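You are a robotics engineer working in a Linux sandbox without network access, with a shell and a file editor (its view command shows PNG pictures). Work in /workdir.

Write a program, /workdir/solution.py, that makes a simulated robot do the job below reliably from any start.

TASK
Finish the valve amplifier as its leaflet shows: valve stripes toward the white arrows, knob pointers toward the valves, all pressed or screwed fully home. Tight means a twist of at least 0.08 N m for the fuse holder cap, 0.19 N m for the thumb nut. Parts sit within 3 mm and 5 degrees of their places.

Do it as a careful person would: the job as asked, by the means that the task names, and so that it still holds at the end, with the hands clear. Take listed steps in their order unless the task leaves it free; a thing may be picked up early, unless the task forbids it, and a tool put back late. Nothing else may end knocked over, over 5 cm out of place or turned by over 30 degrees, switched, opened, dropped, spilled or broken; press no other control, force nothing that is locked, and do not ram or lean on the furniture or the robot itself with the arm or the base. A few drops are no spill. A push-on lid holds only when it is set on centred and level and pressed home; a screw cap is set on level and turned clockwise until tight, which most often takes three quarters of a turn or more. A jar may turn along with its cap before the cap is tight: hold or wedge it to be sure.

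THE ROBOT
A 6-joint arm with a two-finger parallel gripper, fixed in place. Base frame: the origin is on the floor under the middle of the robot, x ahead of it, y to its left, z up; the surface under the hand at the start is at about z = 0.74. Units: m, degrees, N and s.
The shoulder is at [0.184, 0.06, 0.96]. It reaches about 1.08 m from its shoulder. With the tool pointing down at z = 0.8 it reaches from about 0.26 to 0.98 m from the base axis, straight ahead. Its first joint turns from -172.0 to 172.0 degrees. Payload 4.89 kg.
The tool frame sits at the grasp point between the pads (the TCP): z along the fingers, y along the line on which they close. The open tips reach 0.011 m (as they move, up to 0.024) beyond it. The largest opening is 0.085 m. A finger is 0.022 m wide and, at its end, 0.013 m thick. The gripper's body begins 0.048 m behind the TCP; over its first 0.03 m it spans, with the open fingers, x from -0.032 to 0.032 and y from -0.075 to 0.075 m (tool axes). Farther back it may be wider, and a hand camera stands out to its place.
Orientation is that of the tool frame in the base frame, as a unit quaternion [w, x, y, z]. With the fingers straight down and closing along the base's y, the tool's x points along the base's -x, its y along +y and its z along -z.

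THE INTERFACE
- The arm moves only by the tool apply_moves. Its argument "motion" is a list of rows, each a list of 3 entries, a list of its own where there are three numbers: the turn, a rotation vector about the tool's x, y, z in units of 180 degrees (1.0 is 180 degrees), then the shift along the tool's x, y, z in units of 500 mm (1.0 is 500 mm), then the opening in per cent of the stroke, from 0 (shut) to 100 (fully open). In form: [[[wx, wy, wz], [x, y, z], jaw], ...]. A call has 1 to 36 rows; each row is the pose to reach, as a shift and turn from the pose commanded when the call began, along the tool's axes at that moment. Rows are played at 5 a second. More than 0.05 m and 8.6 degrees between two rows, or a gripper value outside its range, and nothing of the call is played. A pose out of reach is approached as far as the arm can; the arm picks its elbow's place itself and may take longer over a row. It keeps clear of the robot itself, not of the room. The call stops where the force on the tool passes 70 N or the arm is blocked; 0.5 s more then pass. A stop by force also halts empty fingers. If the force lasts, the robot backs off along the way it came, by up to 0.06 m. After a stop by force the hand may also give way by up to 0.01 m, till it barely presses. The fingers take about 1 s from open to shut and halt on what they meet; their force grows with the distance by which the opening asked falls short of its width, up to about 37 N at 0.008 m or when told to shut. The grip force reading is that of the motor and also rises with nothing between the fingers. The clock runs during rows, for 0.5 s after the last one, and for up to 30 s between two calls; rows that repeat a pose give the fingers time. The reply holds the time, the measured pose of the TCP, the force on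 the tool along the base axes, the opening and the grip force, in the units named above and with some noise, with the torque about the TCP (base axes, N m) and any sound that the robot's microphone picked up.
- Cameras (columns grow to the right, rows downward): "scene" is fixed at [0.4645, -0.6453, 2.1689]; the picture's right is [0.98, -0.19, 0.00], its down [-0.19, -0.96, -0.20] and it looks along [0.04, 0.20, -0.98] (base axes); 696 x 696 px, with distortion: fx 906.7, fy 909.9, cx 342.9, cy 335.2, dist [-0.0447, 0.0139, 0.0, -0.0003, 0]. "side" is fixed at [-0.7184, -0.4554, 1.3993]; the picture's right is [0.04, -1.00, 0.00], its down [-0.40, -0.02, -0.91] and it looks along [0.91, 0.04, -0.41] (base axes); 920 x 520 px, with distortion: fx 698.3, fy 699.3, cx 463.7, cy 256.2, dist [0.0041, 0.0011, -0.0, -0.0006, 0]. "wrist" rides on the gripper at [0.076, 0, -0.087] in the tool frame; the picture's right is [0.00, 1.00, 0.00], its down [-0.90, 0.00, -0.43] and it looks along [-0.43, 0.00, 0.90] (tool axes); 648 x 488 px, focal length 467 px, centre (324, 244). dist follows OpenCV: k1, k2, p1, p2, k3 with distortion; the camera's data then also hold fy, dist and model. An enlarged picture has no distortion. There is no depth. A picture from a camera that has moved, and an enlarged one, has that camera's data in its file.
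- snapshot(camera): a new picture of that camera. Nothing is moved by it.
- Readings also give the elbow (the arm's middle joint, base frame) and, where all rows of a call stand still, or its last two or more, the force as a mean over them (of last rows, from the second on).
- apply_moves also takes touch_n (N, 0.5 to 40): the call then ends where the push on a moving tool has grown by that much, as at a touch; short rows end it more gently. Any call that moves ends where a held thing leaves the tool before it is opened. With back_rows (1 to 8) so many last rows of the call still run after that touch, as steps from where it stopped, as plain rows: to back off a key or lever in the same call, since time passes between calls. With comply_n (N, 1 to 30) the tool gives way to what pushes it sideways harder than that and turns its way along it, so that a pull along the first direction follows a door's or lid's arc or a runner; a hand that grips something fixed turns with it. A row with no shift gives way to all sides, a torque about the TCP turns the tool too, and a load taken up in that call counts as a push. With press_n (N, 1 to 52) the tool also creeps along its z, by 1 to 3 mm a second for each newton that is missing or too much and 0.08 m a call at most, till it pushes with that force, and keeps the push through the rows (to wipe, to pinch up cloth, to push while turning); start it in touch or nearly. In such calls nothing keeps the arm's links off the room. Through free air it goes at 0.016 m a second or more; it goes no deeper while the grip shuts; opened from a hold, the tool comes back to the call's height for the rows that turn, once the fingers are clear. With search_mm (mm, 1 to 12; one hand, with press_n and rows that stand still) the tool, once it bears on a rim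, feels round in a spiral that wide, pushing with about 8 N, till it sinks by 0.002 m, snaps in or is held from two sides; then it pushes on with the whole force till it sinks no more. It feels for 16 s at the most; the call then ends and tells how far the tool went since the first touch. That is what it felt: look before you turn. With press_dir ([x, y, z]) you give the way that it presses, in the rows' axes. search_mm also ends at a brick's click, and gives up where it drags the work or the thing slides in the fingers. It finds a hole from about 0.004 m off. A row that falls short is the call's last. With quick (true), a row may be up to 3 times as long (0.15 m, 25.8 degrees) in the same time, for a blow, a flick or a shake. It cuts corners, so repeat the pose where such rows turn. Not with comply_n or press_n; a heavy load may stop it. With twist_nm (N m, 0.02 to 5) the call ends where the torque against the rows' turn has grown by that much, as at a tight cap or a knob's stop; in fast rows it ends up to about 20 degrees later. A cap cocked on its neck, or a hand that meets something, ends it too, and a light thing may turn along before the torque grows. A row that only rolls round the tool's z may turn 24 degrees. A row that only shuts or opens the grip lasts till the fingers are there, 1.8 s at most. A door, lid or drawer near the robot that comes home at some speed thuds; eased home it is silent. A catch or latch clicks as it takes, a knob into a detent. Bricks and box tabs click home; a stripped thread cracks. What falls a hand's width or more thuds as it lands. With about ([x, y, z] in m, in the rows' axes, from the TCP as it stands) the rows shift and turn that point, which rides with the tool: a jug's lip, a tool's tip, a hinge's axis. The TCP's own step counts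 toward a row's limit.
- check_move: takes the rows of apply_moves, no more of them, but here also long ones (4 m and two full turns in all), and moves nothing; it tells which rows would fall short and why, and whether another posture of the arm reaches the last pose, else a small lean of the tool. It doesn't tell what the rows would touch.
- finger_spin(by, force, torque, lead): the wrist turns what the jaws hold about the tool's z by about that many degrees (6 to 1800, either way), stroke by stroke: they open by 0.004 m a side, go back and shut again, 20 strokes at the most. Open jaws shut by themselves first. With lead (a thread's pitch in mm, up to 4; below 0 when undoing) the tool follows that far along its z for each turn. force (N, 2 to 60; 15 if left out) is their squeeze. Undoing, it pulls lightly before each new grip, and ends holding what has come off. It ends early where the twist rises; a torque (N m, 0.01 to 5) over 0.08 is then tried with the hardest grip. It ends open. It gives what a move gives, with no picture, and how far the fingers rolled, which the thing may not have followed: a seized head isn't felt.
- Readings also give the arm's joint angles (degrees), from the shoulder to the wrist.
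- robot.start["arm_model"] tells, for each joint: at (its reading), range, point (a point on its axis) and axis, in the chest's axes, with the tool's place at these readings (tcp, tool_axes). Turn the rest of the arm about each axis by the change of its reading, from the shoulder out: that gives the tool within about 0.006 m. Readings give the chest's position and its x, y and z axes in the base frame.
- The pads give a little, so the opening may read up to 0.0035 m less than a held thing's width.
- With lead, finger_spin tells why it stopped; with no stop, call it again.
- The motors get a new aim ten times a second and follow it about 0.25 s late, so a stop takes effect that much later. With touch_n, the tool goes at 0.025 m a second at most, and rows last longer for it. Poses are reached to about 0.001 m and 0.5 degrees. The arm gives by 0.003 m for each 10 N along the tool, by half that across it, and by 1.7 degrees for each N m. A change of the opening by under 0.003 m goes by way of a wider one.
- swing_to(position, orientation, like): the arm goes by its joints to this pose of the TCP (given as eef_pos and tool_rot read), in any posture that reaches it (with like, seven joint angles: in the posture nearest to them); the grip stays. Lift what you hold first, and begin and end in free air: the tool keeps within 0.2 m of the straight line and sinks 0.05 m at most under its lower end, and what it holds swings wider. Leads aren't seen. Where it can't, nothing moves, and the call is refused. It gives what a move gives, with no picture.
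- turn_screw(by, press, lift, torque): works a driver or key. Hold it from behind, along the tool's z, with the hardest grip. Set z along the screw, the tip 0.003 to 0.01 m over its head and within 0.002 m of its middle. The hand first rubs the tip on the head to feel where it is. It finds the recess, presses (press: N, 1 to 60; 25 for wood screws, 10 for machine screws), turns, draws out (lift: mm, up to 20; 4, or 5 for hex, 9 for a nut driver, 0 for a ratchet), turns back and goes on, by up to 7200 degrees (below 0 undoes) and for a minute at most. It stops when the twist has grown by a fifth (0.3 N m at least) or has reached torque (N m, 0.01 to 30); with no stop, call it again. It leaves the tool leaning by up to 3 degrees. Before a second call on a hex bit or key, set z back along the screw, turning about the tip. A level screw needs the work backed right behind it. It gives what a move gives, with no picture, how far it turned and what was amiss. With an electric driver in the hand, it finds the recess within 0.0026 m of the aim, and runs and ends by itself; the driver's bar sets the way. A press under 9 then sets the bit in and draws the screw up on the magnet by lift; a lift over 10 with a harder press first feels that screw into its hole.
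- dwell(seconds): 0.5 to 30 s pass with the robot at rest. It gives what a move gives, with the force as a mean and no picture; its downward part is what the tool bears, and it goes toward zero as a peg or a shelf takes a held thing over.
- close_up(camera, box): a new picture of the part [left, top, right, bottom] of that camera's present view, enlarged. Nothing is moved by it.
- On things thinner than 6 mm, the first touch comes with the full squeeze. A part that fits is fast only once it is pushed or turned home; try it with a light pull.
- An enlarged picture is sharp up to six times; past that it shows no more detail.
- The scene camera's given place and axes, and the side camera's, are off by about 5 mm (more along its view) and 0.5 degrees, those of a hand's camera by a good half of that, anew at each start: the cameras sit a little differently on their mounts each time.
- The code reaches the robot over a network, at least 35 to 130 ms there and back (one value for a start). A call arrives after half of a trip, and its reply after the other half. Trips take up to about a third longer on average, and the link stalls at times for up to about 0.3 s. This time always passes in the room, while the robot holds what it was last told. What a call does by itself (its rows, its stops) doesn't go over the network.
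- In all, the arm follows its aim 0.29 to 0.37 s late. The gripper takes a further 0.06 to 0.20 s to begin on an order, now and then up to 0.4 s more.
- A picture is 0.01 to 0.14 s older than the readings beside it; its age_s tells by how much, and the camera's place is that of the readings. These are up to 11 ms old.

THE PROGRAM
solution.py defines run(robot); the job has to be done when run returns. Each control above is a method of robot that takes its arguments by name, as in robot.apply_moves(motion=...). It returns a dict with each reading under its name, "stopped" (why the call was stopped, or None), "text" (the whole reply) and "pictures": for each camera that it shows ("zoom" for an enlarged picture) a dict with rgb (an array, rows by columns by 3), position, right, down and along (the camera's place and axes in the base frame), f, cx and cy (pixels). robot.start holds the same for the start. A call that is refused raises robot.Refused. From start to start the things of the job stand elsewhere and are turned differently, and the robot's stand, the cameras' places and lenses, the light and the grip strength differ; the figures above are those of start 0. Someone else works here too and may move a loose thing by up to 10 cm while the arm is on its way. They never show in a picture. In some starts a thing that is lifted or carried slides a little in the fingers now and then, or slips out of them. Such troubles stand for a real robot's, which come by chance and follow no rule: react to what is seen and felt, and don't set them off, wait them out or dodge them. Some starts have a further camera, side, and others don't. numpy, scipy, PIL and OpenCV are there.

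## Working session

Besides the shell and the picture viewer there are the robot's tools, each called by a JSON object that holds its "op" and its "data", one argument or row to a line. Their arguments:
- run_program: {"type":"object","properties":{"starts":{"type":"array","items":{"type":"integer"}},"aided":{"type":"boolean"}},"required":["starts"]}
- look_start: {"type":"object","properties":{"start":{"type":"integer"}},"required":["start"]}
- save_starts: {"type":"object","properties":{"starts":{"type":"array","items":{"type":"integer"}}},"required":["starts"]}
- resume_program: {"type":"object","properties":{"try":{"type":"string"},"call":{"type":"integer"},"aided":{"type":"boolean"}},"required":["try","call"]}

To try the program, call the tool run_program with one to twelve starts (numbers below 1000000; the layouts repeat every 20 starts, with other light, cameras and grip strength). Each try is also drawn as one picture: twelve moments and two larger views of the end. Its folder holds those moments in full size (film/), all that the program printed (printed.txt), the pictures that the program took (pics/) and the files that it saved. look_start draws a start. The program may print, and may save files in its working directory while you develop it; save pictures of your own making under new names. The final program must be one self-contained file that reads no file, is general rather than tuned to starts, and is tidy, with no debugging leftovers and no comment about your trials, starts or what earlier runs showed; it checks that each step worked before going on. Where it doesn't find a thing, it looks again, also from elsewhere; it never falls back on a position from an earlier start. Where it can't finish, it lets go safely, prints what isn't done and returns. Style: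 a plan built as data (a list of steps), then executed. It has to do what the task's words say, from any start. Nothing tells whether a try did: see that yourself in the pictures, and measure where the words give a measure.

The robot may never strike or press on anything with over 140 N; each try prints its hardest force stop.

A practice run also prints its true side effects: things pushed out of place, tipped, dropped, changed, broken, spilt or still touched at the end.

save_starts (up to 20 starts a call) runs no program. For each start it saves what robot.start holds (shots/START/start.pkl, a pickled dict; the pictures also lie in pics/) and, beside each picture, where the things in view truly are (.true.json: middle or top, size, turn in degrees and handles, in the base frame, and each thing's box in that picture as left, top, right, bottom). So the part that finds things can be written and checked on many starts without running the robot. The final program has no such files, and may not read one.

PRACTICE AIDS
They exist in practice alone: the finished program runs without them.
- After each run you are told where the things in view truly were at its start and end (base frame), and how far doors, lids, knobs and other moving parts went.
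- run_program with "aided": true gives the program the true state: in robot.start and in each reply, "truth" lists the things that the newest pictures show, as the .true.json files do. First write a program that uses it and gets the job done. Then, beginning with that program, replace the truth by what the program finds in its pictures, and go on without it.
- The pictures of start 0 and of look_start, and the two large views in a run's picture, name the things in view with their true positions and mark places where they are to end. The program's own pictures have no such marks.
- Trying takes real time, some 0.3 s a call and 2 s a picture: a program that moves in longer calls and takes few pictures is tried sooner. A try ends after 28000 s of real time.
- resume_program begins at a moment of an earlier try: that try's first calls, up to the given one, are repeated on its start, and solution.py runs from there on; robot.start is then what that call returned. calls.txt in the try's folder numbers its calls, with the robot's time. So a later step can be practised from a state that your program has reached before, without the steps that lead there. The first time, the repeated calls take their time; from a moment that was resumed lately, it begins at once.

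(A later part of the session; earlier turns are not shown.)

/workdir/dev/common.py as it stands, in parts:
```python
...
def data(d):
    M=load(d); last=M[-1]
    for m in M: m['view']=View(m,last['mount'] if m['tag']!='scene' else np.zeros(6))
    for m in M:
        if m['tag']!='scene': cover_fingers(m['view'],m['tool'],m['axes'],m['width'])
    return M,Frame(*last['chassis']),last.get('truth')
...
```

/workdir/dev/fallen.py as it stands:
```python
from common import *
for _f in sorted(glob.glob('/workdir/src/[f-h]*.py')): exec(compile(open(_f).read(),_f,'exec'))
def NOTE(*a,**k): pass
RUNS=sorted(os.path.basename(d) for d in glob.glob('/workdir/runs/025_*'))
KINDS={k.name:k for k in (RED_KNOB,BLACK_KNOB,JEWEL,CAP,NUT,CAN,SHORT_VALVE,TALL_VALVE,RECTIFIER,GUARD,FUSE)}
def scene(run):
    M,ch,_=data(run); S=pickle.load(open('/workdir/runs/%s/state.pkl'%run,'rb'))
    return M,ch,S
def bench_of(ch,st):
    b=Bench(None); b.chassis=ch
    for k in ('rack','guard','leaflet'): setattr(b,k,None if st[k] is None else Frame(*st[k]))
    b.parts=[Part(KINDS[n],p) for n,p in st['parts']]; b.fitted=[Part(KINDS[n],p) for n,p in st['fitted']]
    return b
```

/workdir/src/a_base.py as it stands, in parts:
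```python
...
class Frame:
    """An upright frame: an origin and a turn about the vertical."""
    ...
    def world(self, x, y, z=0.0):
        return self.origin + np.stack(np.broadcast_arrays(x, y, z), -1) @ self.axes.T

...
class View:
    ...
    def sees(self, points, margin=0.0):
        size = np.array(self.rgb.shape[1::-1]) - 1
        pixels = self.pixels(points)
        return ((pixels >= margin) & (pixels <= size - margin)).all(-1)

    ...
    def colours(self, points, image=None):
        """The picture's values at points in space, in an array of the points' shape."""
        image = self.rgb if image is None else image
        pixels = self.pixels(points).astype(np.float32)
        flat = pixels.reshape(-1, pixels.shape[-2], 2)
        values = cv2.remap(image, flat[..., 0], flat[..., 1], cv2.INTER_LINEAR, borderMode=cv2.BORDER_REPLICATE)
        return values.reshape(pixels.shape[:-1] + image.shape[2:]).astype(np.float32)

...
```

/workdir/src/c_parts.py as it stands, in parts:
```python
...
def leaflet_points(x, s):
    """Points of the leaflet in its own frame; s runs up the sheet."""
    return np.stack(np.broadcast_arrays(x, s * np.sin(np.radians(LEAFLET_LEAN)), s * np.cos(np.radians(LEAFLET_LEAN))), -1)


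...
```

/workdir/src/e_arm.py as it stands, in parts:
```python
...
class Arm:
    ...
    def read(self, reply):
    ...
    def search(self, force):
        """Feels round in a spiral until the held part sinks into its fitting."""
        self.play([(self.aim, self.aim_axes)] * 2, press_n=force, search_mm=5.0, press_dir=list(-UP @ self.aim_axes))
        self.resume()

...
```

{"op": "run_program", "data": {
  "starts": [121,122,125,130,132,133,134,135,136,137,138,139],
  "aided": true
}}

```text
start 121: the program ran to its end; ended at 2070 s after 950 calls; force stops 0; side effects: none; picture: runs/030_start121/film.png
truly, at the start (base frame, m): amplifier chassis middle [0.479, -0.37, 0.841], turned -128.0 degrees; fuse middle [0.565, -0.114, 0.76], turned -133.0 degrees; valve guard middle [0.808, -0.141, 0.747], turned -49.0 degrees; short preamp valve middle [0.603, -0.15, 0.785], turned -118.0 degrees; valve shield can middle [0.43, -0.686, 0.782], turned -146.0 degrees; short preamp valve middle [0.685, -0.226, 0.785], turned -153.0 degrees; valve shield can middle [0.364, -0.621, 0.782], turned -132.0 degrees; tall power valve middle [0.644, -0.188, 0.796], turned -158.0 degrees; tall power valve middle [0.767, -0.302, 0.796], turned -123.0 degrees; bulbous rectifier valve middle [0.726, -0.264, 0.802], turned -103.0 degrees; pointer knob middle [0.222, -0.425, 0.749], turned -105.0 degrees; pointer knob middle [0.158, -0.521, 0.749], turned -167.0 degrees; pointer knob middle [0.267, -0.531, 0.749], turned -114.0 degrees; pointer knob middle [0.201, -0.488, 0.749], turned -127.0 degrees; lamp jewel middle [0.304, -0.561, 0.75], turned -153.0 degrees; fuse holder cap middle [0.233, -0.629, 0.755], turned -144.0 degrees
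truly, at the end (base frame, m): amplifier chassis middle [0.479, -0.369, 0.841], turned -128.0 degrees; fuse middle [0.346, -0.437, 0.821], turned -99.0 degrees; valve guard middle [0.475, -0.365, 0.922], turned -128.0 degrees; short preamp valve middle [0.539, -0.284, 0.841], turned -129.0 degrees; valve shield can middle [0.539, -0.284, 0.844], turned -56.0 degrees; short preamp valve middle [0.507, -0.325, 0.842], turned -129.0 degrees; valve shield can middle [0.507, -0.325, 0.844], turned 170.0 degrees; tall power valve middle [0.475, -0.366, 0.852], turned -129.0 degrees; tall power valve middle [0.443, -0.407, 0.853], turned -129.0 degrees; bulbous rectifier valve middle [0.411, -0.448, 0.859], turned -130.0 degrees; pointer knob middle [0.414, -0.351, 0.815], turned -128.0 degrees; pointer knob middle [0.478, -0.27, 0.815], turned -128.0 degrees; pointer knob middle [0.446, -0.311, 0.815], turned -128.0 degrees; pointer knob middle [0.511, -0.229, 0.815], turned -129.0 degrees; lamp jewel middle [0.38, -0.395, 0.812], turned -89.0 degrees; fuse holder cap middle [0.347, -0.437, 0.827], turned 87.0 degrees
rectifier valve: the part slipped out of the fingers
red knob: the red knob is not where it was seen
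The amplifier is finished.

start 122: the program ran to its end; ended at 1514 s after 798 calls; force stops 0; side effects: none; picture: runs/030_start122/film.png
truly, at the start (base frame, m): amplifier chassis middle [0.474, -0.365, 0.841], turned -151.0 degrees; fuse middle [0.659, -0.169, 0.76], turned -134.0 degrees; valve guard middle [0.804, -0.163, 0.747], turned -37.0 degrees; short preamp valve middle [0.696, -0.205, 0.785], turned -119.0 degrees; valve shield can middle [0.398, -0.66, 0.782], turned -134.0 degrees; short preamp valve middle [0.777, -0.283, 0.785], turned -154.0 degrees; valve shield can middle [0.339, -0.711, 0.782], turned -118.0 degrees; tall power valve middle [0.737, -0.244, 0.796], turned -159.0 degrees; tall power valve middle [0.858, -0.36, 0.796], turned -124.0 degrees; bulbous rectifier valve middle [0.817, -0.321, 0.802], turned -104.0 degrees; pointer knob middle [0.219, -0.449, 0.749], turned -126.0 degrees; pointer knob middle [0.176, -0.477, 0.749], turned 171.0 degrees; pointer knob middle [0.266, -0.5, 0.749], turned -149.0 degrees; pointer knob middle [0.169, -0.542, 0.749], turned -108.0 degrees; lamp jewel middle [0.241, -0.536, 0.75], turned -116.0 degrees; fuse holder cap middle [0.28, -0.583, 0.755], turned -122.0 degrees
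truly, at the end (base frame, m): amplifier chassis middle [0.473, -0.364, 0.841], turned -151.0 degrees; valve guard middle [0.471, -0.361, 0.922], turned 29.0 degrees; short preamp valve middle [0.562, -0.309, 0.842], turned -151.0 degrees; valve shield can middle [0.516, -0.335, 0.844], turned 172.0 degrees; short preamp valve middle [0.516, -0.335, 0.842], turned -150.0 degrees; valve shield can middle [0.562, -0.309, 0.844], turned -7.0 degrees; tall power valve middle [0.471, -0.36, 0.852], turned -151.0 degrees; tall power valve middle [0.426, -0.386, 0.853], turned -150.0 degrees; bulbous rectifier valve middle [0.38, -0.411, 0.859], turned -152.0 degrees; pointer knob middle [0.42, -0.323, 0.815], turned -150.0 degrees; pointer knob middle [0.511, -0.272, 0.815], turned -151.0 degrees; pointer knob middle [0.466, -0.298, 0.815], turned -151.0 degrees; pointer knob middle [0.556, -0.247, 0.815], turned -151.0 degrees; lamp jewel middle [0.372, -0.351, 0.812], turned -91.0 degrees; fuse holder cap middle [0.325, -0.377, 0.827], turned 94.0 degrees; thumb nut middle [0.34, -0.434, 0.937], turned -19.0 degrees
red knob: the red knob is not where it was seen
The amplifier is finished.

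start 125: the program ran to its end; ended at 1516 s after 768 calls; force stops 0; side effects: none; picture: runs/030_start125/film.png
truly, at the start (base frame, m): amplifier chassis middle [0.487, -0.402, 0.841], turned -127.0 degrees; fuse middle [0.59, -0.12, 0.76], turned -132.0 degrees; valve guard middle [0.792, -0.144, 0.747], turned -49.0 degrees; short preamp valve middle [0.628, -0.154, 0.785], turned -117.0 degrees; valve shield can middle [0.505, -0.616, 0.782], turned -122.0 degrees; short preamp valve middle [0.712, -0.229, 0.785], turned -152.0 degrees; valve shield can middle [0.403, -0.738, 0.782], turned -143.0 degrees; tall power valve middle [0.67, -0.191, 0.796], turned -157.0 degrees; tall power valve middle [0.796, -0.303, 0.796], turned -122.0 degrees; bulbous rectifier valve middle [0.754, -0.266, 0.802], turned -102.0 degrees; pointer knob middle [0.211, -0.471, 0.749], turned -100.0 degrees; pointer knob middle [0.151, -0.526, 0.749], turned -177.0 degrees; pointer knob middle [0.266, -0.498, 0.749], turned -127.0 degrees; pointer knob middle [0.181, -0.58, 0.749], turned -89.0 degrees; lamp jewel middle [0.394, -0.625, 0.75], turned -144.0 degrees; fuse holder cap middle [0.265, -0.602, 0.755], turned -146.0 degrees
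truly, at the end (base frame, m): amplifier chassis middle [0.487, -0.402, 0.841], turned -127.0 degrees; fuse middle [0.356, -0.473, 0.821], turned -99.0 degrees; valve guard middle [0.482, -0.398, 0.922], turned -127.0 degrees; short preamp valve middle [0.545, -0.316, 0.842], turned -127.0 degrees; valve shield can middle [0.514, -0.357, 0.844], turned -171.0 degrees; short preamp valve middle [0.514, -0.357, 0.842], turned -127.0 degrees; valve shield can middle [0.545, -0.316, 0.844], turned -54.0 degrees; tall power valve middle [0.483, -0.399, 0.853], turned -128.0 degrees; tall power valve middle [0.451, -0.44, 0.853], turned -127.0 degrees; bulbous rectifier valve middle [0.42, -0.482, 0.859], turned -130.0 degrees; pointer knob middle [0.421, -0.385, 0.815], turned -127.0 degrees; pointer knob middle [0.484, -0.302, 0.815], turned -127.0 degrees; pointer knob middle [0.453, -0.344, 0.815], turned -127.0 degrees; pointer knob middle [0.515, -0.261, 0.815], turned -127.0 degrees; lamp jewel middle [0.388, -0.43, 0.812], turned 176.0 degrees; fuse holder cap middle [0.356, -0.473, 0.827], turned 89.0 degrees
valve guard: the part slipped out of the fingers
The amplifier is finished.

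start 130: the program ran to its end; ended at 1529 s after 711 calls; force stops 0; side effects: none; picture: runs/030_start130/film.png
truly, at the start (base frame, m): amplifier chassis middle [0.476, -0.328, 0.841], turned -138.0 degrees; fuse middle [0.569, -0.076, 0.76], turned -134.0 degrees; valve guard middle [0.762, -0.097, 0.747], turned -40.0 degrees; short preamp valve middle [0.606, -0.113, 0.785], turned -119.0 degrees; valve shield can middle [0.415, -0.631, 0.782], turned -151.0 degrees; short preamp valve middle [0.687, -0.191, 0.785], turned -154.0 degrees; valve shield can middle [0.281, -0.694, 0.782], turned -157.0 degrees; tall power valve middle [0.646, -0.152, 0.796], turned -159.0 degrees; tall power valve middle [0.767, -0.269, 0.796], turned -124.0 degrees; bulbous rectifier valve middle [0.727, -0.23, 0.802], turned -104.0 degrees; pointer knob middle [0.282, -0.443, 0.749], turned -133.0 degrees; pointer knob middle [0.217, -0.492, 0.749], turned 164.0 degrees; pointer knob middle [0.399, -0.554, 0.749], turned -140.0 degrees; pointer knob middle [0.302, -0.503, 0.749], turned -73.0 degrees; lamp jewel middle [0.465, -0.562, 0.75], turned -134.0 degrees; fuse holder cap middle [0.367, -0.602, 0.755], turned -169.0 degrees
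truly, at the end (base frame, m): amplifier chassis middle [0.476, -0.327, 0.841], turned -138.0 degrees; fuse middle [0.335, -0.373, 0.821], turned -99.0 degrees; valve guard middle [0.472, -0.324, 0.922], turned -138.0 degrees; short preamp valve middle [0.55, -0.254, 0.842], turned -138.0 degrees; valve shield can middle [0.511, -0.289, 0.844], turned 154.0 degrees; short preamp valve middle [0.511, -0.289, 0.842], turned -138.0 degrees; valve shield can middle [0.55, -0.254, 0.844], turned -67.0 degrees; tall power valve middle [0.473, -0.324, 0.853], turned -138.0 degrees; tall power valve middle [0.434, -0.359, 0.853], turned -136.0 degrees; bulbous rectifier valve middle [0.396, -0.394, 0.859], turned -137.0 degrees; pointer knob middle [0.415, -0.299, 0.815], turned -138.0 degrees; pointer knob middle [0.492, -0.229, 0.815], turned -137.0 degrees; pointer knob middle [0.454, -0.264, 0.815], turned -137.0 degrees; pointer knob middle [0.531, -0.194, 0.815], turned -138.0 degrees; lamp jewel middle [0.374, -0.337, 0.812], turned -126.0 degrees; fuse holder cap middle [0.335, -0.372, 0.827], turned 62.0 degrees
fuse holder cap: the fuse holder cap is not where it was seen
The amplifier is finished.

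start 132: the program ran to its end; ended at 1555 s after 807 calls; force stops 0; side effects: none; picture: runs/030_start132/film.png
truly, at the start (base frame, m): amplifier chassis middle [0.522, -0.406, 0.841], turned -150.0 degrees; fuse middle [0.567, -0.101, 0.76], turned -129.0 degrees; valve guard middle [0.83, -0.18, 0.747], turned -42.0 degrees; short preamp valve middle [0.608, -0.134, 0.785], turned -114.0 degrees; valve shield can middle [0.411, -0.662, 0.782], turned -127.0 degrees; short preamp valve middle [0.694, -0.205, 0.785], turned -149.0 degrees; valve shield can middle [0.218, -0.661, 0.782], turned -128.0 degrees; tall power valve middle [0.651, -0.17, 0.796], turned -154.0 degrees; tall power valve middle [0.781, -0.276, 0.796], turned -119.0 degrees; bulbous rectifier valve middle [0.738, -0.24, 0.802], turned -99.0 degrees; pointer knob middle [0.194, -0.463, 0.749], turned -134.0 degrees; pointer knob middle [0.174, -0.52, 0.749], turned -146.0 degrees; pointer knob middle [0.276, -0.384, 0.749], turned -130.0 degrees; pointer knob middle [0.262, -0.509, 0.749], turned -85.0 degrees; lamp jewel middle [0.288, -0.587, 0.75], turned -109.0 degrees; fuse holder cap middle [0.2, -0.604, 0.755], turned -121.0 degrees
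truly, at the end (base frame, m): amplifier chassis middle [0.522, -0.406, 0.841], turned -150.0 degrees; fuse middle [0.374, -0.419, 0.821], turned -96.0 degrees; valve guard middle [0.518, -0.401, 0.922], turned 30.0 degrees; short preamp valve middle [0.609, -0.35, 0.842], turned -148.0 degrees; valve shield can middle [0.609, -0.35, 0.844], turned -37.0 degrees; short preamp valve middle [0.564, -0.375, 0.842], turned -148.0 degrees; valve shield can middle [0.564, -0.375, 0.844], turned 175.0 degrees; tall power valve middle [0.519, -0.401, 0.853], turned -151.0 degrees; tall power valve middle [0.474, -0.427, 0.852], turned -150.0 degrees; bulbous rectifier valve middle [0.429, -0.453, 0.859], turned -150.0 degrees; pointer knob middle [0.468, -0.365, 0.815], turned -150.0 degrees; pointer knob middle [0.558, -0.313, 0.815], turned -150.0 degrees; pointer knob middle [0.513, -0.339, 0.815], turned -151.0 degrees; pointer knob middle [0.604, -0.287, 0.815], turned -151.0 degrees; lamp jewel middle [0.42, -0.393, 0.812], turned -158.0 degrees; fuse holder cap middle [0.374, -0.419, 0.827], turned 110.0 degrees
lamp jewel: the lamp jewel is not where it was seen
The amplifier is finished.

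start 133: the program ran to its end; ended at 1353 s after 698 calls; force stops 0; side effects: none; picture: runs/030_start133/film.png
truly, at the start (base frame, m): amplifier chassis middle [0.483, -0.37, 0.841], turned -158.0 degrees; fuse middle [0.577, -0.102, 0.76], turned -135.0 degrees; valve guard middle [0.767, -0.145, 0.747], turned -47.0 degrees; short preamp valve middle [0.614, -0.139, 0.785], turned -120.0 degrees; valve shield can middle [0.446, -0.696, 0.782], turned -141.0 degrees; short preamp valve middle [0.694, -0.217, 0.785], turned -155.0 degrees; valve shield can middle [0.405, -0.656, 0.782], turned -132.0 degrees; tall power valve middle [0.654, -0.178, 0.796], turned -160.0 degrees; tall power valve middle [0.773, -0.296, 0.796], turned -125.0 degrees; bulbous rectifier valve middle [0.734, -0.257, 0.802], turned -105.0 degrees; pointer knob middle [0.209, -0.464, 0.749], turned -133.0 degrees; pointer knob middle [0.141, -0.537, 0.749], turned -140.0 degrees; pointer knob middle [0.285, -0.518, 0.749], turned -119.0 degrees; pointer knob middle [0.201, -0.557, 0.749], turned -75.0 degrees; lamp jewel middle [0.329, -0.575, 0.75], turned -164.0 degrees; fuse holder cap middle [0.297, -0.687, 0.755], turned -135.0 degrees
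truly, at the end (base frame, m): amplifier chassis middle [0.483, -0.37, 0.841], turned -158.0 degrees; fuse middle [0.335, -0.362, 0.821], turned -101.0 degrees; valve guard middle [0.48, -0.365, 0.922], turned 22.0 degrees; short preamp valve middle [0.578, -0.327, 0.841], turned -158.0 degrees; valve shield can middle [0.529, -0.346, 0.844], turned 165.0 degrees; short preamp valve middle [0.529, -0.346, 0.842], turned -159.0 degrees; valve shield can middle [0.578, -0.327, 0.844], turned -42.0 degrees; tall power valve middle [0.481, -0.366, 0.852], turned -158.0 degrees; tall power valve middle [0.433, -0.385, 0.853], turned -158.0 degrees; bulbous rectifier valve middle [0.385, -0.404, 0.859], turned -158.0 degrees; pointer knob middle [0.581, -0.264, 0.815], turned -158.0 degrees; pointer knob middle [0.532, -0.284, 0.815], turned -158.0 degrees; pointer knob middle [0.484, -0.303, 0.815], turned -159.0 degrees; pointer knob middle [0.436, -0.322, 0.815], turned -159.0 degrees; lamp jewel middle [0.384, -0.343, 0.812], turned -139.0 degrees; fuse holder cap middle [0.335, -0.363, 0.827], turned -85.0 degrees
The amplifier is finished.

start 134: the program ran to its end; ended at 1400 s after 684 calls; force stops 0; side effects: none; picture: runs/030_start134/film.png
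truly, at the start (base frame, m): amplifier chassis middle [0.512, -0.365, 0.841], turned -134.0 degrees; fuse middle [0.562, -0.088, 0.76], turned -133.0 degrees; valve guard middle [0.802, -0.166, 0.747], turned -54.0 degrees; short preamp valve middle [0.6, -0.123, 0.785], turned -118.0 degrees; valve shield can middle [0.504, -0.59, 0.782], turned -122.0 degrees; short preamp valve middle [0.682, -0.199, 0.785], turned -153.0 degrees; valve shield can middle [0.484, -0.69, 0.782], turned -118.0 degrees; tall power valve middle [0.641, -0.161, 0.796], turned -158.0 degrees; tall power valve middle [0.764, -0.276, 0.796], turned -123.0 degrees; bulbous rectifier valve middle [0.723, -0.237, 0.802], turned -103.0 degrees; pointer knob middle [0.27, -0.459, 0.749], turned -120.0 degrees; pointer knob middle [0.199, -0.474, 0.749], turned -176.0 degrees; pointer knob middle [0.234, -0.505, 0.749], turned -135.0 degrees; pointer knob middle [0.297, -0.645, 0.749], turned -72.0 degrees; lamp jewel middle [0.434, -0.627, 0.75], turned -164.0 degrees; fuse holder cap middle [0.33, -0.703, 0.755], turned -114.0 degrees
truly, at the end (base frame, m): amplifier chassis middle [0.512, -0.365, 0.841], turned -134.0 degrees; fuse middle [0.374, -0.419, 0.821], turned -97.0 degrees; valve guard middle [0.509, -0.361, 0.922], turned -134.0 degrees; short preamp valve middle [0.581, -0.287, 0.842], turned -134.0 degrees; valve shield can middle [0.581, -0.287, 0.844], turned -31.0 degrees; short preamp valve middle [0.545, -0.324, 0.842], turned -134.0 degrees; valve shield can middle [0.545, -0.324, 0.844], turned -171.0 degrees; tall power valve middle [0.509, -0.361, 0.853], turned -134.0 degrees; tall power valve middle [0.472, -0.399, 0.853], turned -134.0 degrees; bulbous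 rectifier valve middle [0.436, -0.436, 0.859], turned -134.0 degrees; pointer knob middle [0.45, -0.34, 0.815], turned -134.0 degrees; pointer knob middle [0.522, -0.266, 0.815], turned -134.0 degrees; pointer knob middle [0.486, -0.303, 0.815], turned -134.0 degrees; pointer knob middle [0.558, -0.228, 0.815], turned -134.0 degrees; lamp jewel middle [0.411, -0.381, 0.812], turned -139.0 degrees; fuse holder cap middle [0.374, -0.419, 0.827], turned 114.0 degrees
The amplifier is finished.

start 135: the program ran to its end; ended at 1608 s after 842 calls; force stops 0; side effects: none; picture: runs/030_start135/film.png
truly, at the start (base frame, m): amplifier chassis middle [0.488, -0.4, 0.841], turned -131.0 degrees; fuse middle [0.635, -0.156, 0.76], turned -136.0 degrees; valve guard middle [0.745, -0.148, 0.747], turned -43.0 degrees; short preamp valve middle [0.671, -0.193, 0.785], turned -121.0 degrees; valve shield can middle [0.415, -0.666, 0.782], turned -140.0 degrees; short preamp valve middle [0.749, -0.274, 0.785], turned -156.0 degrees; valve shield can middle [0.363, -0.716, 0.782], turned -105.0 degrees; tall power valve middle [0.71, -0.234, 0.796], turned -161.0 degrees; tall power valve middle [0.827, -0.354, 0.796], turned -126.0 degrees; bulbous rectifier valve middle [0.788, -0.314, 0.802], turned -106.0 degrees; pointer knob middle [0.253, -0.484, 0.749], turned -138.0 degrees; pointer knob middle [0.148, -0.554, 0.749], turned -156.0 degrees; pointer knob middle [0.281, -0.412, 0.749], turned -127.0 degrees; pointer knob middle [0.205, -0.576, 0.749], turned -128.0 degrees; lamp jewel middle [0.267, -0.552, 0.75], turned -164.0 degrees; fuse holder cap middle [0.256, -0.635, 0.755], turned -131.0 degrees
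truly, at the end (base frame, m): amplifier chassis middle [0.488, -0.4, 0.841], turned -131.0 degrees; fuse middle [0.352, -0.462, 0.821], turned -101.0 degrees; valve guard middle [0.484, -0.396, 0.922], turned -131.0 degrees; short preamp valve middle [0.552, -0.319, 0.842], turned -131.0 degrees; valve shield can middle [0.552, -0.318, 0.844], turned -80.0 degrees; short preamp valve middle [0.518, -0.358, 0.842], turned -132.0 degrees; valve shield can middle [0.518, -0.358, 0.844], turned -160.0 degrees; tall power valve middle [0.484, -0.397, 0.853], turned -131.0 degrees; tall power valve middle [0.45, -0.436, 0.853], turned -131.0 degrees; bulbous rectifier valve middle [0.416, -0.476, 0.859], turned -132.0 degrees; pointer knob middle [0.424, -0.379, 0.815], turned -131.0 degrees; pointer knob middle [0.492, -0.301, 0.815], turned -132.0 degrees; pointer knob middle [0.458, -0.34, 0.815], turned -131.0 degrees; pointer knob middle [0.526, -0.261, 0.815], turned -131.0 degrees; lamp jewel middle [0.387, -0.422, 0.812], turned -99.0 degrees; fuse holder cap middle [0.353, -0.462, 0.827], turned 96.0 degrees
red knob: the red knob is not where it was seen
thumb nut: the part slipped out of the fingers
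The amplifier is finished.

start 136: the program ran to its end; ended at 1500 s after 716 calls; force stops 0; side effects: none; picture: runs/030_start136/film.png
truly, at the start (base frame, m): amplifier chassis middle [0.491, -0.382, 0.841], turned -133.0 degrees; fuse middle [0.59, -0.123, 0.76], turned -132.0 degrees; valve guard middle [0.821, -0.184, 0.747], turned -52.0 degrees; short preamp valve middle [0.628, -0.158, 0.785], turned -117.0 degrees; valve shield can middle [0.351, -0.604, 0.782], turned -143.0 degrees; short preamp valve middle [0.712, -0.233, 0.785], turned -152.0 degrees; valve shield can middle [0.447, -0.74, 0.782], turned -150.0 degrees; tall power valve middle [0.67, -0.196, 0.796], turned -157.0 degrees; tall power valve middle [0.795, -0.308, 0.796], turned -122.0 degrees; bulbous rectifier valve middle [0.753, -0.271, 0.802], turned -102.0 degrees; pointer knob middle [0.265, -0.402, 0.749], turned -90.0 degrees; pointer knob middle [0.152, -0.557, 0.749], turned 178.0 degrees; pointer knob middle [0.243, -0.47, 0.749], turned -108.0 degrees; pointer knob middle [0.263, -0.549, 0.749], turned -134.0 degrees; lamp jewel middle [0.348, -0.539, 0.75], turned -129.0 degrees; fuse holder cap middle [0.259, -0.614, 0.755], turned -143.0 degrees
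truly, at the end (base frame, m): amplifier chassis middle [0.491, -0.382, 0.841], turned -133.0 degrees; fuse middle [0.354, -0.438, 0.821], turned -97.0 degrees; valve guard middle [0.487, -0.379, 0.922], turned -133.0 degrees; short preamp valve middle [0.558, -0.302, 0.842], turned -134.0 degrees; valve shield can middle [0.523, -0.34, 0.844], turned 162.0 degrees; short preamp valve middle [0.523, -0.34, 0.842], turned -133.0 degrees; valve shield can middle [0.558, -0.302, 0.844], turned -60.0 degrees; tall power valve middle [0.487, -0.378, 0.853], turned -134.0 degrees; tall power valve middle [0.452, -0.416, 0.853], turned -133.0 degrees; bulbous rectifier valve middle [0.417, -0.455, 0.859], turned -134.0 degrees; pointer knob middle [0.428, -0.359, 0.815], turned -133.0 degrees; pointer knob middle [0.499, -0.282, 0.815], turned -133.0 degrees; pointer knob middle [0.463, -0.32, 0.815], turned -133.0 degrees; pointer knob middle [0.534, -0.244, 0.815], turned -133.0 degrees; lamp jewel middle [0.39, -0.4, 0.812], turned 161.0 degrees; fuse holder cap middle [0.354, -0.439, 0.827], turned 88.0 degrees
valve guard: the part slipped out of the fingers
The amplifier is finished.

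start 137: the program ran to its end; ended at 1441 s after 681 calls; force stops 0; side effects: none; picture: runs/030_start137/film.png
truly, at the start (base frame, m): amplifier chassis middle [0.436, -0.354, 0.841], turned -134.0 degrees; fuse middle [0.556, -0.118, 0.76], turned -138.0 degrees; valve guard middle [0.812, -0.141, 0.747], turned -46.0 degrees; short preamp valve middle [0.59, -0.157, 0.785], turned -123.0 degrees; valve shield can middle [0.389, -0.639, 0.782], turned -121.0 degrees; short preamp valve middle [0.664, -0.241, 0.785], turned -158.0 degrees; valve shield can middle [0.239, -0.683, 0.782], turned -145.0 degrees; tall power valve middle [0.627, -0.199, 0.796], turned -163.0 degrees; tall power valve middle [0.739, -0.325, 0.796], turned -128.0 degrees; bulbous rectifier valve middle [0.702, -0.283, 0.802], turned -108.0 degrees; pointer knob middle [0.201, -0.469, 0.749], turned -135.0 degrees; pointer knob middle [0.198, -0.604, 0.749], turned -131.0 degrees; pointer knob middle [0.249, -0.499, 0.749], turned -139.0 degrees; pointer knob middle [0.207, -0.535, 0.749], turned -98.0 degrees; lamp jewel middle [0.336, -0.579, 0.75], turned -103.0 degrees; fuse holder cap middle [0.284, -0.602, 0.755], turned -125.0 degrees
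truly, at the end (base frame, m): amplifier chassis middle [0.436, -0.354, 0.841], turned -134.0 degrees; fuse middle [0.298, -0.409, 0.821], turned -104.0 degrees; valve guard middle [0.432, -0.35, 0.922], turned -134.0 degrees; short preamp valve middle [0.504, -0.275, 0.841], turned -133.0 degrees; valve shield can middle [0.468, -0.313, 0.844], turned -175.0 degrees; short preamp valve middle [0.468, -0.313, 0.842], turned -134.0 degrees; valve shield can middle [0.504, -0.275, 0.844], turned -55.0 degrees; tall power valve middle [0.433, -0.35, 0.852], turned -134.0 degrees; tall power valve middle [0.397, -0.388, 0.853], turned -133.0 degrees; bulbous rectifier valve middle [0.361, -0.426, 0.859], turned -135.0 degrees; pointer knob middle [0.373, -0.33, 0.815], turned -134.0 degrees; pointer knob middle [0.445, -0.255, 0.815], turned -133.0 degrees; pointer knob middle [0.409, -0.292, 0.815], turned -134.0 degrees; pointer knob middle [0.481, -0.217, 0.815], turned -133.0 degrees; lamp jewel middle [0.335, -0.37, 0.812], turned -148.0 degrees; fuse holder cap middle [0.298, -0.409, 0.827], turned 109.0 degrees
The amplifier is finished.

start 138: the program ran to its end; ended at 1617 s after 798 calls; force stops 0; side effects: none; picture: runs/030_start138/film.png
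truly, at the start (base frame, m): amplifier chassis middle [0.5, -0.37, 0.841], turned -125.0 degrees; fuse middle [0.643, -0.147, 0.76], turned -134.0 degrees; valve guard middle [0.788, -0.114, 0.747], turned -42.0 degrees; short preamp valve middle [0.681, -0.183, 0.785], turned -119.0 degrees; valve shield can middle [0.308, -0.646, 0.782], turned -132.0 degrees; short preamp valve middle [0.761, -0.262, 0.785], turned -154.0 degrees; valve shield can middle [0.338, -0.717, 0.782], turned -99.0 degrees; tall power valve middle [0.721, -0.223, 0.796], turned -159.0 degrees; tall power valve middle [0.841, -0.34, 0.796], turned -124.0 degrees; bulbous rectifier valve middle [0.801, -0.301, 0.802], turned -104.0 degrees; pointer knob middle [0.261, -0.466, 0.749], turned -131.0 degrees; pointer knob middle [0.189, -0.474, 0.749], turned -159.0 degrees; pointer knob middle [0.303, -0.492, 0.749], turned -109.0 degrees; pointer knob middle [0.26, -0.604, 0.749], turned -72.0 degrees; lamp jewel middle [0.297, -0.555, 0.75], turned -148.0 degrees; fuse holder cap middle [0.43, -0.628, 0.755], turned -170.0 degrees
truly, at the end (base frame, m): amplifier chassis middle [0.499, -0.369, 0.841], turned -125.0 degrees; fuse middle [0.372, -0.445, 0.821], turned -100.0 degrees; valve guard middle [0.495, -0.368, 0.922], turned -125.0 degrees; short preamp valve middle [0.555, -0.281, 0.842], turned -124.0 degrees; valve shield can middle [0.555, -0.281, 0.844], turned -43.0 degrees; short preamp valve middle [0.525, -0.324, 0.842], turned -125.0 degrees; valve shield can middle [0.525, -0.324, 0.844], turned -162.0 degrees; tall power valve middle [0.495, -0.367, 0.853], turned -125.0 degrees; tall power valve middle [0.466, -0.409, 0.853], turned -125.0 degrees; bulbous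 rectifier valve middle [0.436, -0.452, 0.859], turned -125.0 degrees; pointer knob middle [0.523, -0.227, 0.815], turned -125.0 degrees; pointer knob middle [0.493, -0.27, 0.815], turned -125.0 degrees; pointer knob middle [0.463, -0.313, 0.815], turned -124.0 degrees; pointer knob middle [0.434, -0.355, 0.815], turned -125.0 degrees; lamp jewel middle [0.402, -0.401, 0.812], turned -123.0 degrees; fuse holder cap middle [0.371, -0.445, 0.827], turned 92.0 degrees
black knob: the black knob is not where it was seen
The amplifier is finished.

start 139: the program ran to its end; ended at 1436 s after 733 calls; force stops 0; side effects: none; picture: runs/030_start139/film.png
truly, at the start (base frame, m): amplifier chassis middle [0.493, -0.361, 0.841], turned -124.0 degrees; fuse middle [0.605, -0.096, 0.76], turned -138.0 degrees; valve guard middle [0.827, -0.178, 0.747], turned -47.0 degrees; short preamp valve middle [0.64, -0.135, 0.785], turned -123.0 degrees; valve shield can middle [0.456, -0.665, 0.782], turned -124.0 degrees; short preamp valve middle [0.715, -0.218, 0.785], turned -158.0 degrees; valve shield can middle [0.429, -0.73, 0.782], turned -122.0 degrees; tall power valve middle [0.677, -0.177, 0.796], turned -163.0 degrees; tall power valve middle [0.79, -0.301, 0.796], turned -128.0 degrees; bulbous rectifier valve middle [0.753, -0.26, 0.802], turned -108.0 degrees; pointer knob middle [0.235, -0.485, 0.749], turned -95.0 degrees; pointer knob middle [0.185, -0.507, 0.749], turned -169.0 degrees; pointer knob middle [0.311, -0.514, 0.749], turned -136.0 degrees; pointer knob middle [0.28, -0.605, 0.749], turned -121.0 degrees; lamp jewel middle [0.265, -0.53, 0.75], turned -167.0 degrees; fuse holder cap middle [0.408, -0.632, 0.755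], turned -107.0 degrees
truly, at the end (base frame, m): amplifier chassis middle [0.493, -0.361, 0.841], turned -124.0 degrees; fuse middle [0.365, -0.438, 0.821], turned -103.0 degrees; valve guard middle [0.489, -0.359, 0.922], turned -124.0 degrees; short preamp valve middle [0.548, -0.272, 0.842], turned -124.0 degrees; valve shield can middle [0.548, -0.272, 0.844], turned -4.0 degrees; short preamp valve middle [0.518, -0.315, 0.842], turned -125.0 degrees; valve shield can middle [0.518, -0.315, 0.844], turned -177.0 degrees; tall power valve middle [0.489, -0.358, 0.853], turned -125.0 degrees; tall power valve middle [0.459, -0.401, 0.853], turned -124.0 degrees; bulbous rectifier valve middle [0.43, -0.444, 0.859], turned -123.0 degrees; pointer knob middle [0.427, -0.347, 0.815], turned -125.0 degrees; pointer knob middle [0.486, -0.262, 0.815], turned -124.0 degrees; pointer knob middle [0.456, -0.305, 0.815], turned -124.0 degrees; pointer knob middle [0.515, -0.219, 0.815], turned -125.0 degrees; lamp jewel middle [0.395, -0.394, 0.812], turned -142.0 degrees; fuse holder cap middle [0.365, -0.437, 0.827], turned 123.0 degrees
The amplifier is finished.
```

```bash
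cd /workdir; cat > /tmp/q.py <<'E'
import sys; sys.path.insert(0,'/workdir/dev')
from replay import *
ims=[]
for d in sorted(glob.glob('/workdir/runs/030_*'))[4:10]:
    run=os.path.basename(d); M,ch,_=data(run); L=open(d+'/log.txt').read().split('\n')
    l=[float(x) for x in re.findall(r'-?\d+\.?\d*',[x for x in L if '* leaflet' in x][0])]; lf=Frame(ch.world(*l[1:4]),ch.yaw+l[4])
    x,s=np.meshgrid(np.arange(-210,210,0.7),np.arange(297,0,-0.7)); P=lf.world(*np.moveaxis(leaflet_points(x,s),-1,0))
    v=max((m['view'] for m in M[:16]),key=lambda v:v.sees(P[::20,::20]).mean())
    ims.append(v.colours(P).astype(np.uint8))
cv2.imwrite('/tmp/a.png',np.vstack([np.hstack(ims[:3]),np.hstack(ims[3:])])[...,::-1])
E
python3 /tmp/q.py; for r in runs/030_*; do echo "== $r"; grep '\* \(!!\|swing\|searched\|tighten\|seated\|guard on\|chassis anew\)' $r/log.txt | cut -c1-120; done
```

```text
== runs/030_start121
  * !! the part slipped out of the fingers
  * searched [ 1.5 -2.4  0.7] 
  * !! the red knob is not where it was seen
  * tighten [14 14 16]
  * seated fuse holder cap 1072.40 
  * guard on 0.68 [-0.7 -1.2  0. ] 0.04
  * tighten [10  1 17 19 17 22 23 17 22 19 17 12 15  6 11  6  9  5  5  6 14 20 33]
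  * seated thumb nut 2172.80 
  * tighten [ 7  3  5  2 10 17 13 22 14 24 21 26]
  * seated thumb nut 2168.10 
== runs/030_start122
  * !! the red knob is not where it was seen
  * tighten [13 14 17]
  * seated fuse holder cap 1090.10 
  * guard on 0.67 [1. 1. 0.] 0.00
  * searched [ 0.1 -0.2 -3.2] 
  * tighten [13 13 14 13 10  6 10 11  9  6  1  0 -5  4 15 20 20 22 19 28]
  * seated thumb nut 2178.70 
  * tighten [12  5 14 17 18 23 25 19 17 16 10 13  6  1  7  6  1 -4 -2 14 16 28]
  * seated thumb nut 2174.50 
== runs/030_start125
  * tighten [13 14 13 16]
  * seated fuse holder cap 1066.90 
  * !! the part slipped out of the fingers
  * guard on 0.65 [-0.8 -1.   0. ] -0.02
  * tighten [ 9 10 13 22 17 22 25 30]
  * seated thumb nut 2169.80 
  * tighten [16 10 21 16 25 25 34]
  * seated thumb nut 2177.20 
== runs/030_start130
  * !! the fuse holder cap is not where it was seen
  * tighten [14 17]
  * seated fuse holder cap 1066.00 
  * guard on 0.67 [ 0.7 -0.8  0. ] -0.04
  * tighten [20 23 25 26]
  * seated thumb nut 2172.70 
  * tighten [ 6  8 24 16 28]
  * seated thumb nut 2169.90 
== runs/030_start132
  * searched [-2.6 -0.4  2.1] 
  * !! the lamp jewel is not where it was seen
  * searched [ 0.5  0.2 -0. ] heard: snap 
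  * tighten [11 15 20]
  * seated fuse holder cap 1070.10 
  * guard on 0.67 [ 0.4 -0.7  0. ] 0.02
  * tighten [ 8  5  5 10 11 13 12 18 21 23 25 28]
  * seated thumb nut 2172.30 
  * tighten [13 20 18 23 23 21 18 17 15 12 14 12  7  6 -1 14 15 26]
  * seated thumb nut 2172.00 
== runs/030_start133
  * tighten [ 7 15 14 16]
  * seated fuse holder cap 1073.70 
  * guard on 0.68 [ 0.6 -0.5  0. ] -0.21
  * tighten [ 3 -2 10  6 15 11 17 14 18 26]
  * seated thumb nut 2167.70 
  * tighten [10  9 11  0  1  4 12 11 16 11 21 16 27]
  * seated thumb nut 2192.00 
== runs/030_start134
  * tighten [14 13 13 16]
  * seated fuse holder cap 1069.20 
  * guard on 0.73 [-1.  -0.1  0. ] 0.01
  * tighten [12 15 10 18 18 21 25 28]
  * seated thumb nut 2179.70 
  * tighten [11 13 18 20 26]
  * seated thumb nut 2168.60 
== runs/030_start135
  * !! the red knob is not where it was seen
  * tighten [13 11 11 10 10 11 17]
  * seated fuse holder cap 1065.40 
  * guard on 0.66 [-0.4 -0.3  0. ] -0.03
  * !! the part slipped out of the fingers
  * tighten [ 5 -1  7 11  6 12 12 16 23 18 26]
  * seated thumb nut 2188.10 
  * tighten [-6 10  8 11 21 19 14 20 22 28]
  * seated thumb nut 2182.70 
== runs/030_start136
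  * tighten [ 9 10 16]
  * seated fuse holder cap 1072.10 
  * !! the part slipped out of the fingers
  * guard on 0.68 [0.6 0.1 0. ] 0.05
  * tighten [ 1 12 17  9 18 18 25 24 27]
  * seated thumb nut 2181.90 
  * tighten [19 26]
  * seated thumb nut 2170.70 
== runs/030_start137
  * tighten [14 13 18]
  * seated fuse holder cap 1069.80 
  * guard on 0.72 [ 0.4 -0.9  0. ] -0.24
  * tighten [ 7  6 17 11 16 20 33]
  * seated thumb nut 2173.90 
  * tighten [14 12 13 22 23 14  5  2 10 23 22 31]
  * seated thumb nut 2168.20 
== runs/030_start138
  * !! the black knob is not where it was seen
  * tighten [13 14 16]
  * seated fuse holder cap 1073.30 
  * guard on 0.63 [1.  0.6 0. ] -0.15
  * tighten [11 15  5 19 21 21 16 21 17 18 15 16 13 12  7  5  8  3  3 -7  9 18 24 25 31]
  * seated thumb nut 2172.90 
  * tighten [12 18 19 19 23 26]
  * seated thumb nut 2176.70 
== runs/030_start139
  * tighten [12 15  8 15 16]
  * seated fuse holder cap 1068.80 
  * guard on 0.67 [0.4 0.4 0. ] 0.29
  * tighten [ 9 13  9 23 12 10 19 27]
  * seated thumb nut 2183.90 
  * tighten [ 5  7 -1 11 16 25 26]
  * seated thumb nut 2177.40 
```

View /tmp/a.png

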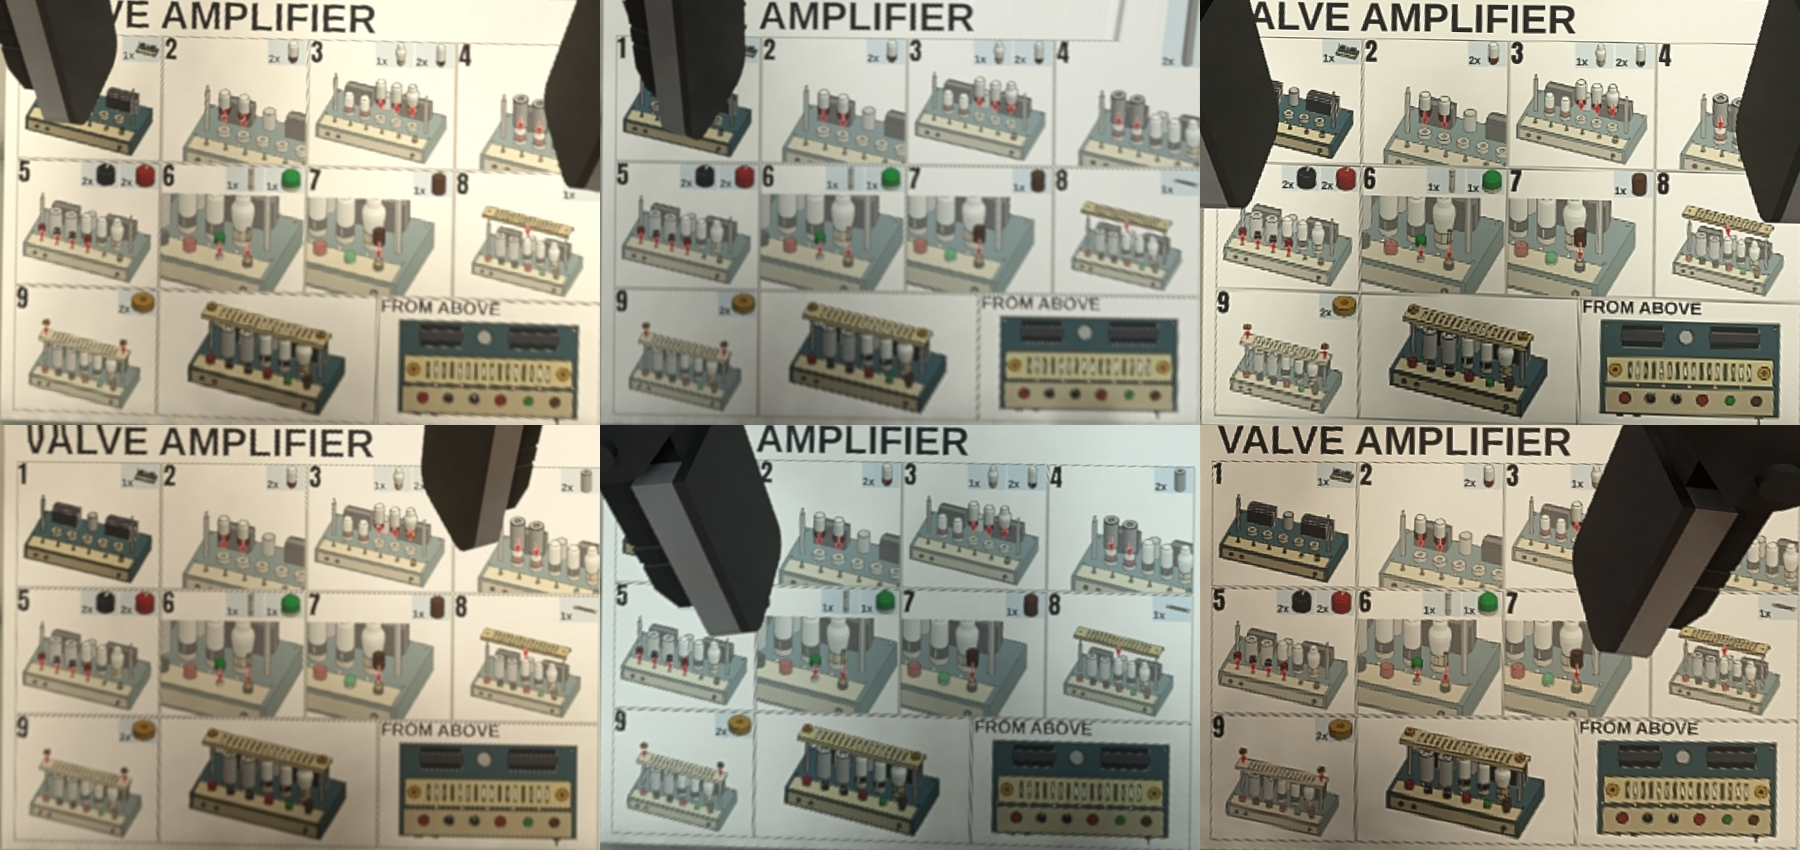

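```bash
cd /workdir; for r in runs/030_*; do python3 - $r <<'E'
import sys,re,numpy as np
L=open(sys.argv[1]+'/log.txt').read().split('\n')
T=[float(re.search(r'Tz (\S+)',l)[1]) for l in L if l.startswith('travel')]
g=[float(re.search(r' w \S+ (\S+)',l)[1]) for l in L if l.startswith('turn<tighten')]
print(sys.argv[1],len(T),'mean %.3f sd %.3f'%(np.mean(T),np.std(T)),'grip %.0f'%np.median(g))
E
done; n=$(grep -n "tighten \[" runs/030_start133/log.txt | sed -n 2p | cut -d: -f1); sed -n "$((n-22)),$((n+3))p" runs/030_start133/log.txt | cut -c1-230
```

```text
runs/030_start121 185 mean 0.002 sd 0.020 grip 22
runs/030_start122 102 mean -0.002 sd 0.020 grip 23
runs/030_start125 97 mean 0.000 sd 0.021 grip 40
runs/030_start130 107 mean 0.002 sd 0.021 grip 40
runs/030_start132 102 mean 0.003 sd 0.023 grip 29
runs/030_start133 90 mean -0.001 sd 0.019 grip 32
runs/030_start134 90 mean 0.002 sd 0.020 grip 36
runs/030_start135 116 mean 0.001 sd 0.018 grip 28
runs/030_start136 97 mean 0.003 sd 0.019 grip 38
runs/030_start137 92 mean -0.002 sd 0.021 grip 43
runs/030_start138 103 mean -0.000 sd 0.021 grip 23
runs/030_start139 92 mean 0.001 sd 0.020 grip 33
move<regrip<screw_on t 1096.4 [-150.4   -0.1  218.4] h -179.6 F [-0.1  0.  -0.6] Tz -0.03 w 34.2 0.0 
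set_jaw<regrip<screw_on t 1097.7 [-150.1   -0.2  218.6] h 179.8 F [-2.1 -0.4  0.6] Tz 0.03 w 25.5 32.2 
turn<screw_on<carry_out t 1105.5 [-150.1   -0.2  217.8] h -103.7 F [-3.2 -0.1  1.1] Tz -0.01 w 25.5 31.6 
turn<screw_on<carry_out t 1106.9 [-150.1   -0.2  217.7] h -135.4 F [-1.1  0.1  3.1] Tz 0.04 w 25.5 31.6 
set_jaw<regrip<screw_on t 1108.5 [-150.3    0.   216.8] h -135.4 F [-0.1 -0.2  0.8] Tz -0.02 w 33.4 0.1 
move<regrip<screw_on t 1116.3 [-149.6    0.3  217.5] h 148.5 F [-0.6 -1.4 -0.6] Tz 0.0 w 33.4 0.1 
move<regrip<screw_on t 1117.7 [-149.8    0.2  217.4] h 179.9 F [0.3 0.3 0.2] Tz -0.03 w 33.4 0.1 
set_jaw<regrip<screw_on t 1118.9 [-150.     0.2  217.4] h 179.9 F [ 1.2 -0.1  0.8] Tz 0.0 w 26.0 31.4 
turn<screw_on<carry_out t 1126.9 [-150.1    0.   216.8] h -97.4 F [-0.2 -0.3 -0.6] Tz -0.11 w 26.0 31.7 ['stopped in row 36: the torque grew by the amount asked; the commanded pose is now the measured one']
set_jaw<regrip<screw_on t 1128.1 [-150.1   -0.1  216.8] h -97.1 F [-0.2 -0.4  0.5] Tz -0.02 w 33.8 0.0 
move<regrip<screw_on t 1135.8 [-149.8   -0.1  216.7] h -179.5 F [ 1.3 -0.5 -0.3] Tz 0.01 w 33.8 0.1 
set_jaw<regrip<screw_on t 1137.0 [-150.    -0.1  216.8] h -179.5 F [-0.2  0.4  0.7] Tz 0.03 w 25.6 31.2 
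turn<tighten<screw_on t 1137.8 [-150.    -0.1  216.8] h 178.4 F [ 0.3 -0.3  0.5] Tz 0.03 w 24.9 31.8 
turn<tighten<screw_on t 1138.6 [-150.    -0.1  216.8] h 176.3 F [-0.1  0.9 -0.1] Tz -0.02 w 24.9 31.6 
turn<tighten<screw_on t 1139.4 [-150.    -0.1  216.8] h 174.6 F [-0.7  0.   0.2] Tz 0.1 w 24.9 32.0 
turn<tighten<screw_on t 1140.3 [-150.    -0.1  216.8] h 172.7 F [ 0.9 -0.1 -1. ] Tz 0.06 w 24.9 31.6 
turn<tighten<screw_on t 1141.1 [-150.    -0.1  216.8] h 170.7 F [ 0.2 -0.6 -1.7] Tz 0.15 w 24.9 31.6 
turn<tighten<screw_on t 1141.9 [-150.    -0.1  216.8] h 168.7 F [-0.2  0.3  0.9] Tz 0.11 w 24.9 31.9 
turn<tighten<screw_on t 1142.7 [-150.1   -0.3  216.8] h 166.6 F [ 0.6 -3.1 -0.9] Tz 0.17 w 24.9 32.0 
turn<tighten<screw_on t 1143.5 [-150.1   -0.3  216.8] h 164.8 F [-0.3 -1.   0.1] Tz 0.14 w 24.9 32.2 
turn<tighten<screw_on t 1144.3 [-150.1   -0.3  216.8] h 163.0 F [-0.3 -1.4 -0.4] Tz 0.18 w 24.9 31.5 
turn<tighten<screw_on t 1145.2 [-150.1   -0.3  216.8] h 160.8 F [ 0.   1.3 -0.3] Tz 0.26 w 24.9 31.7 
  * tighten [ 3 -2 10  6 15 11 17 14 18 26]
  * seated thumb nut 2167.70 
set_jaw<let_go<leave t 1146.6 [-150.1   -0.4  216.8] h 160.1 F [1.  0.4 0.9] Tz -0.02 w 37.9 0.1 
move<let_go<leave t 1149.4 [-149.9    0.2  241. ] h 160.1 F [ 0.1  0.3 -1. ] Tz 0.02 w 37.9 0.1 
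```

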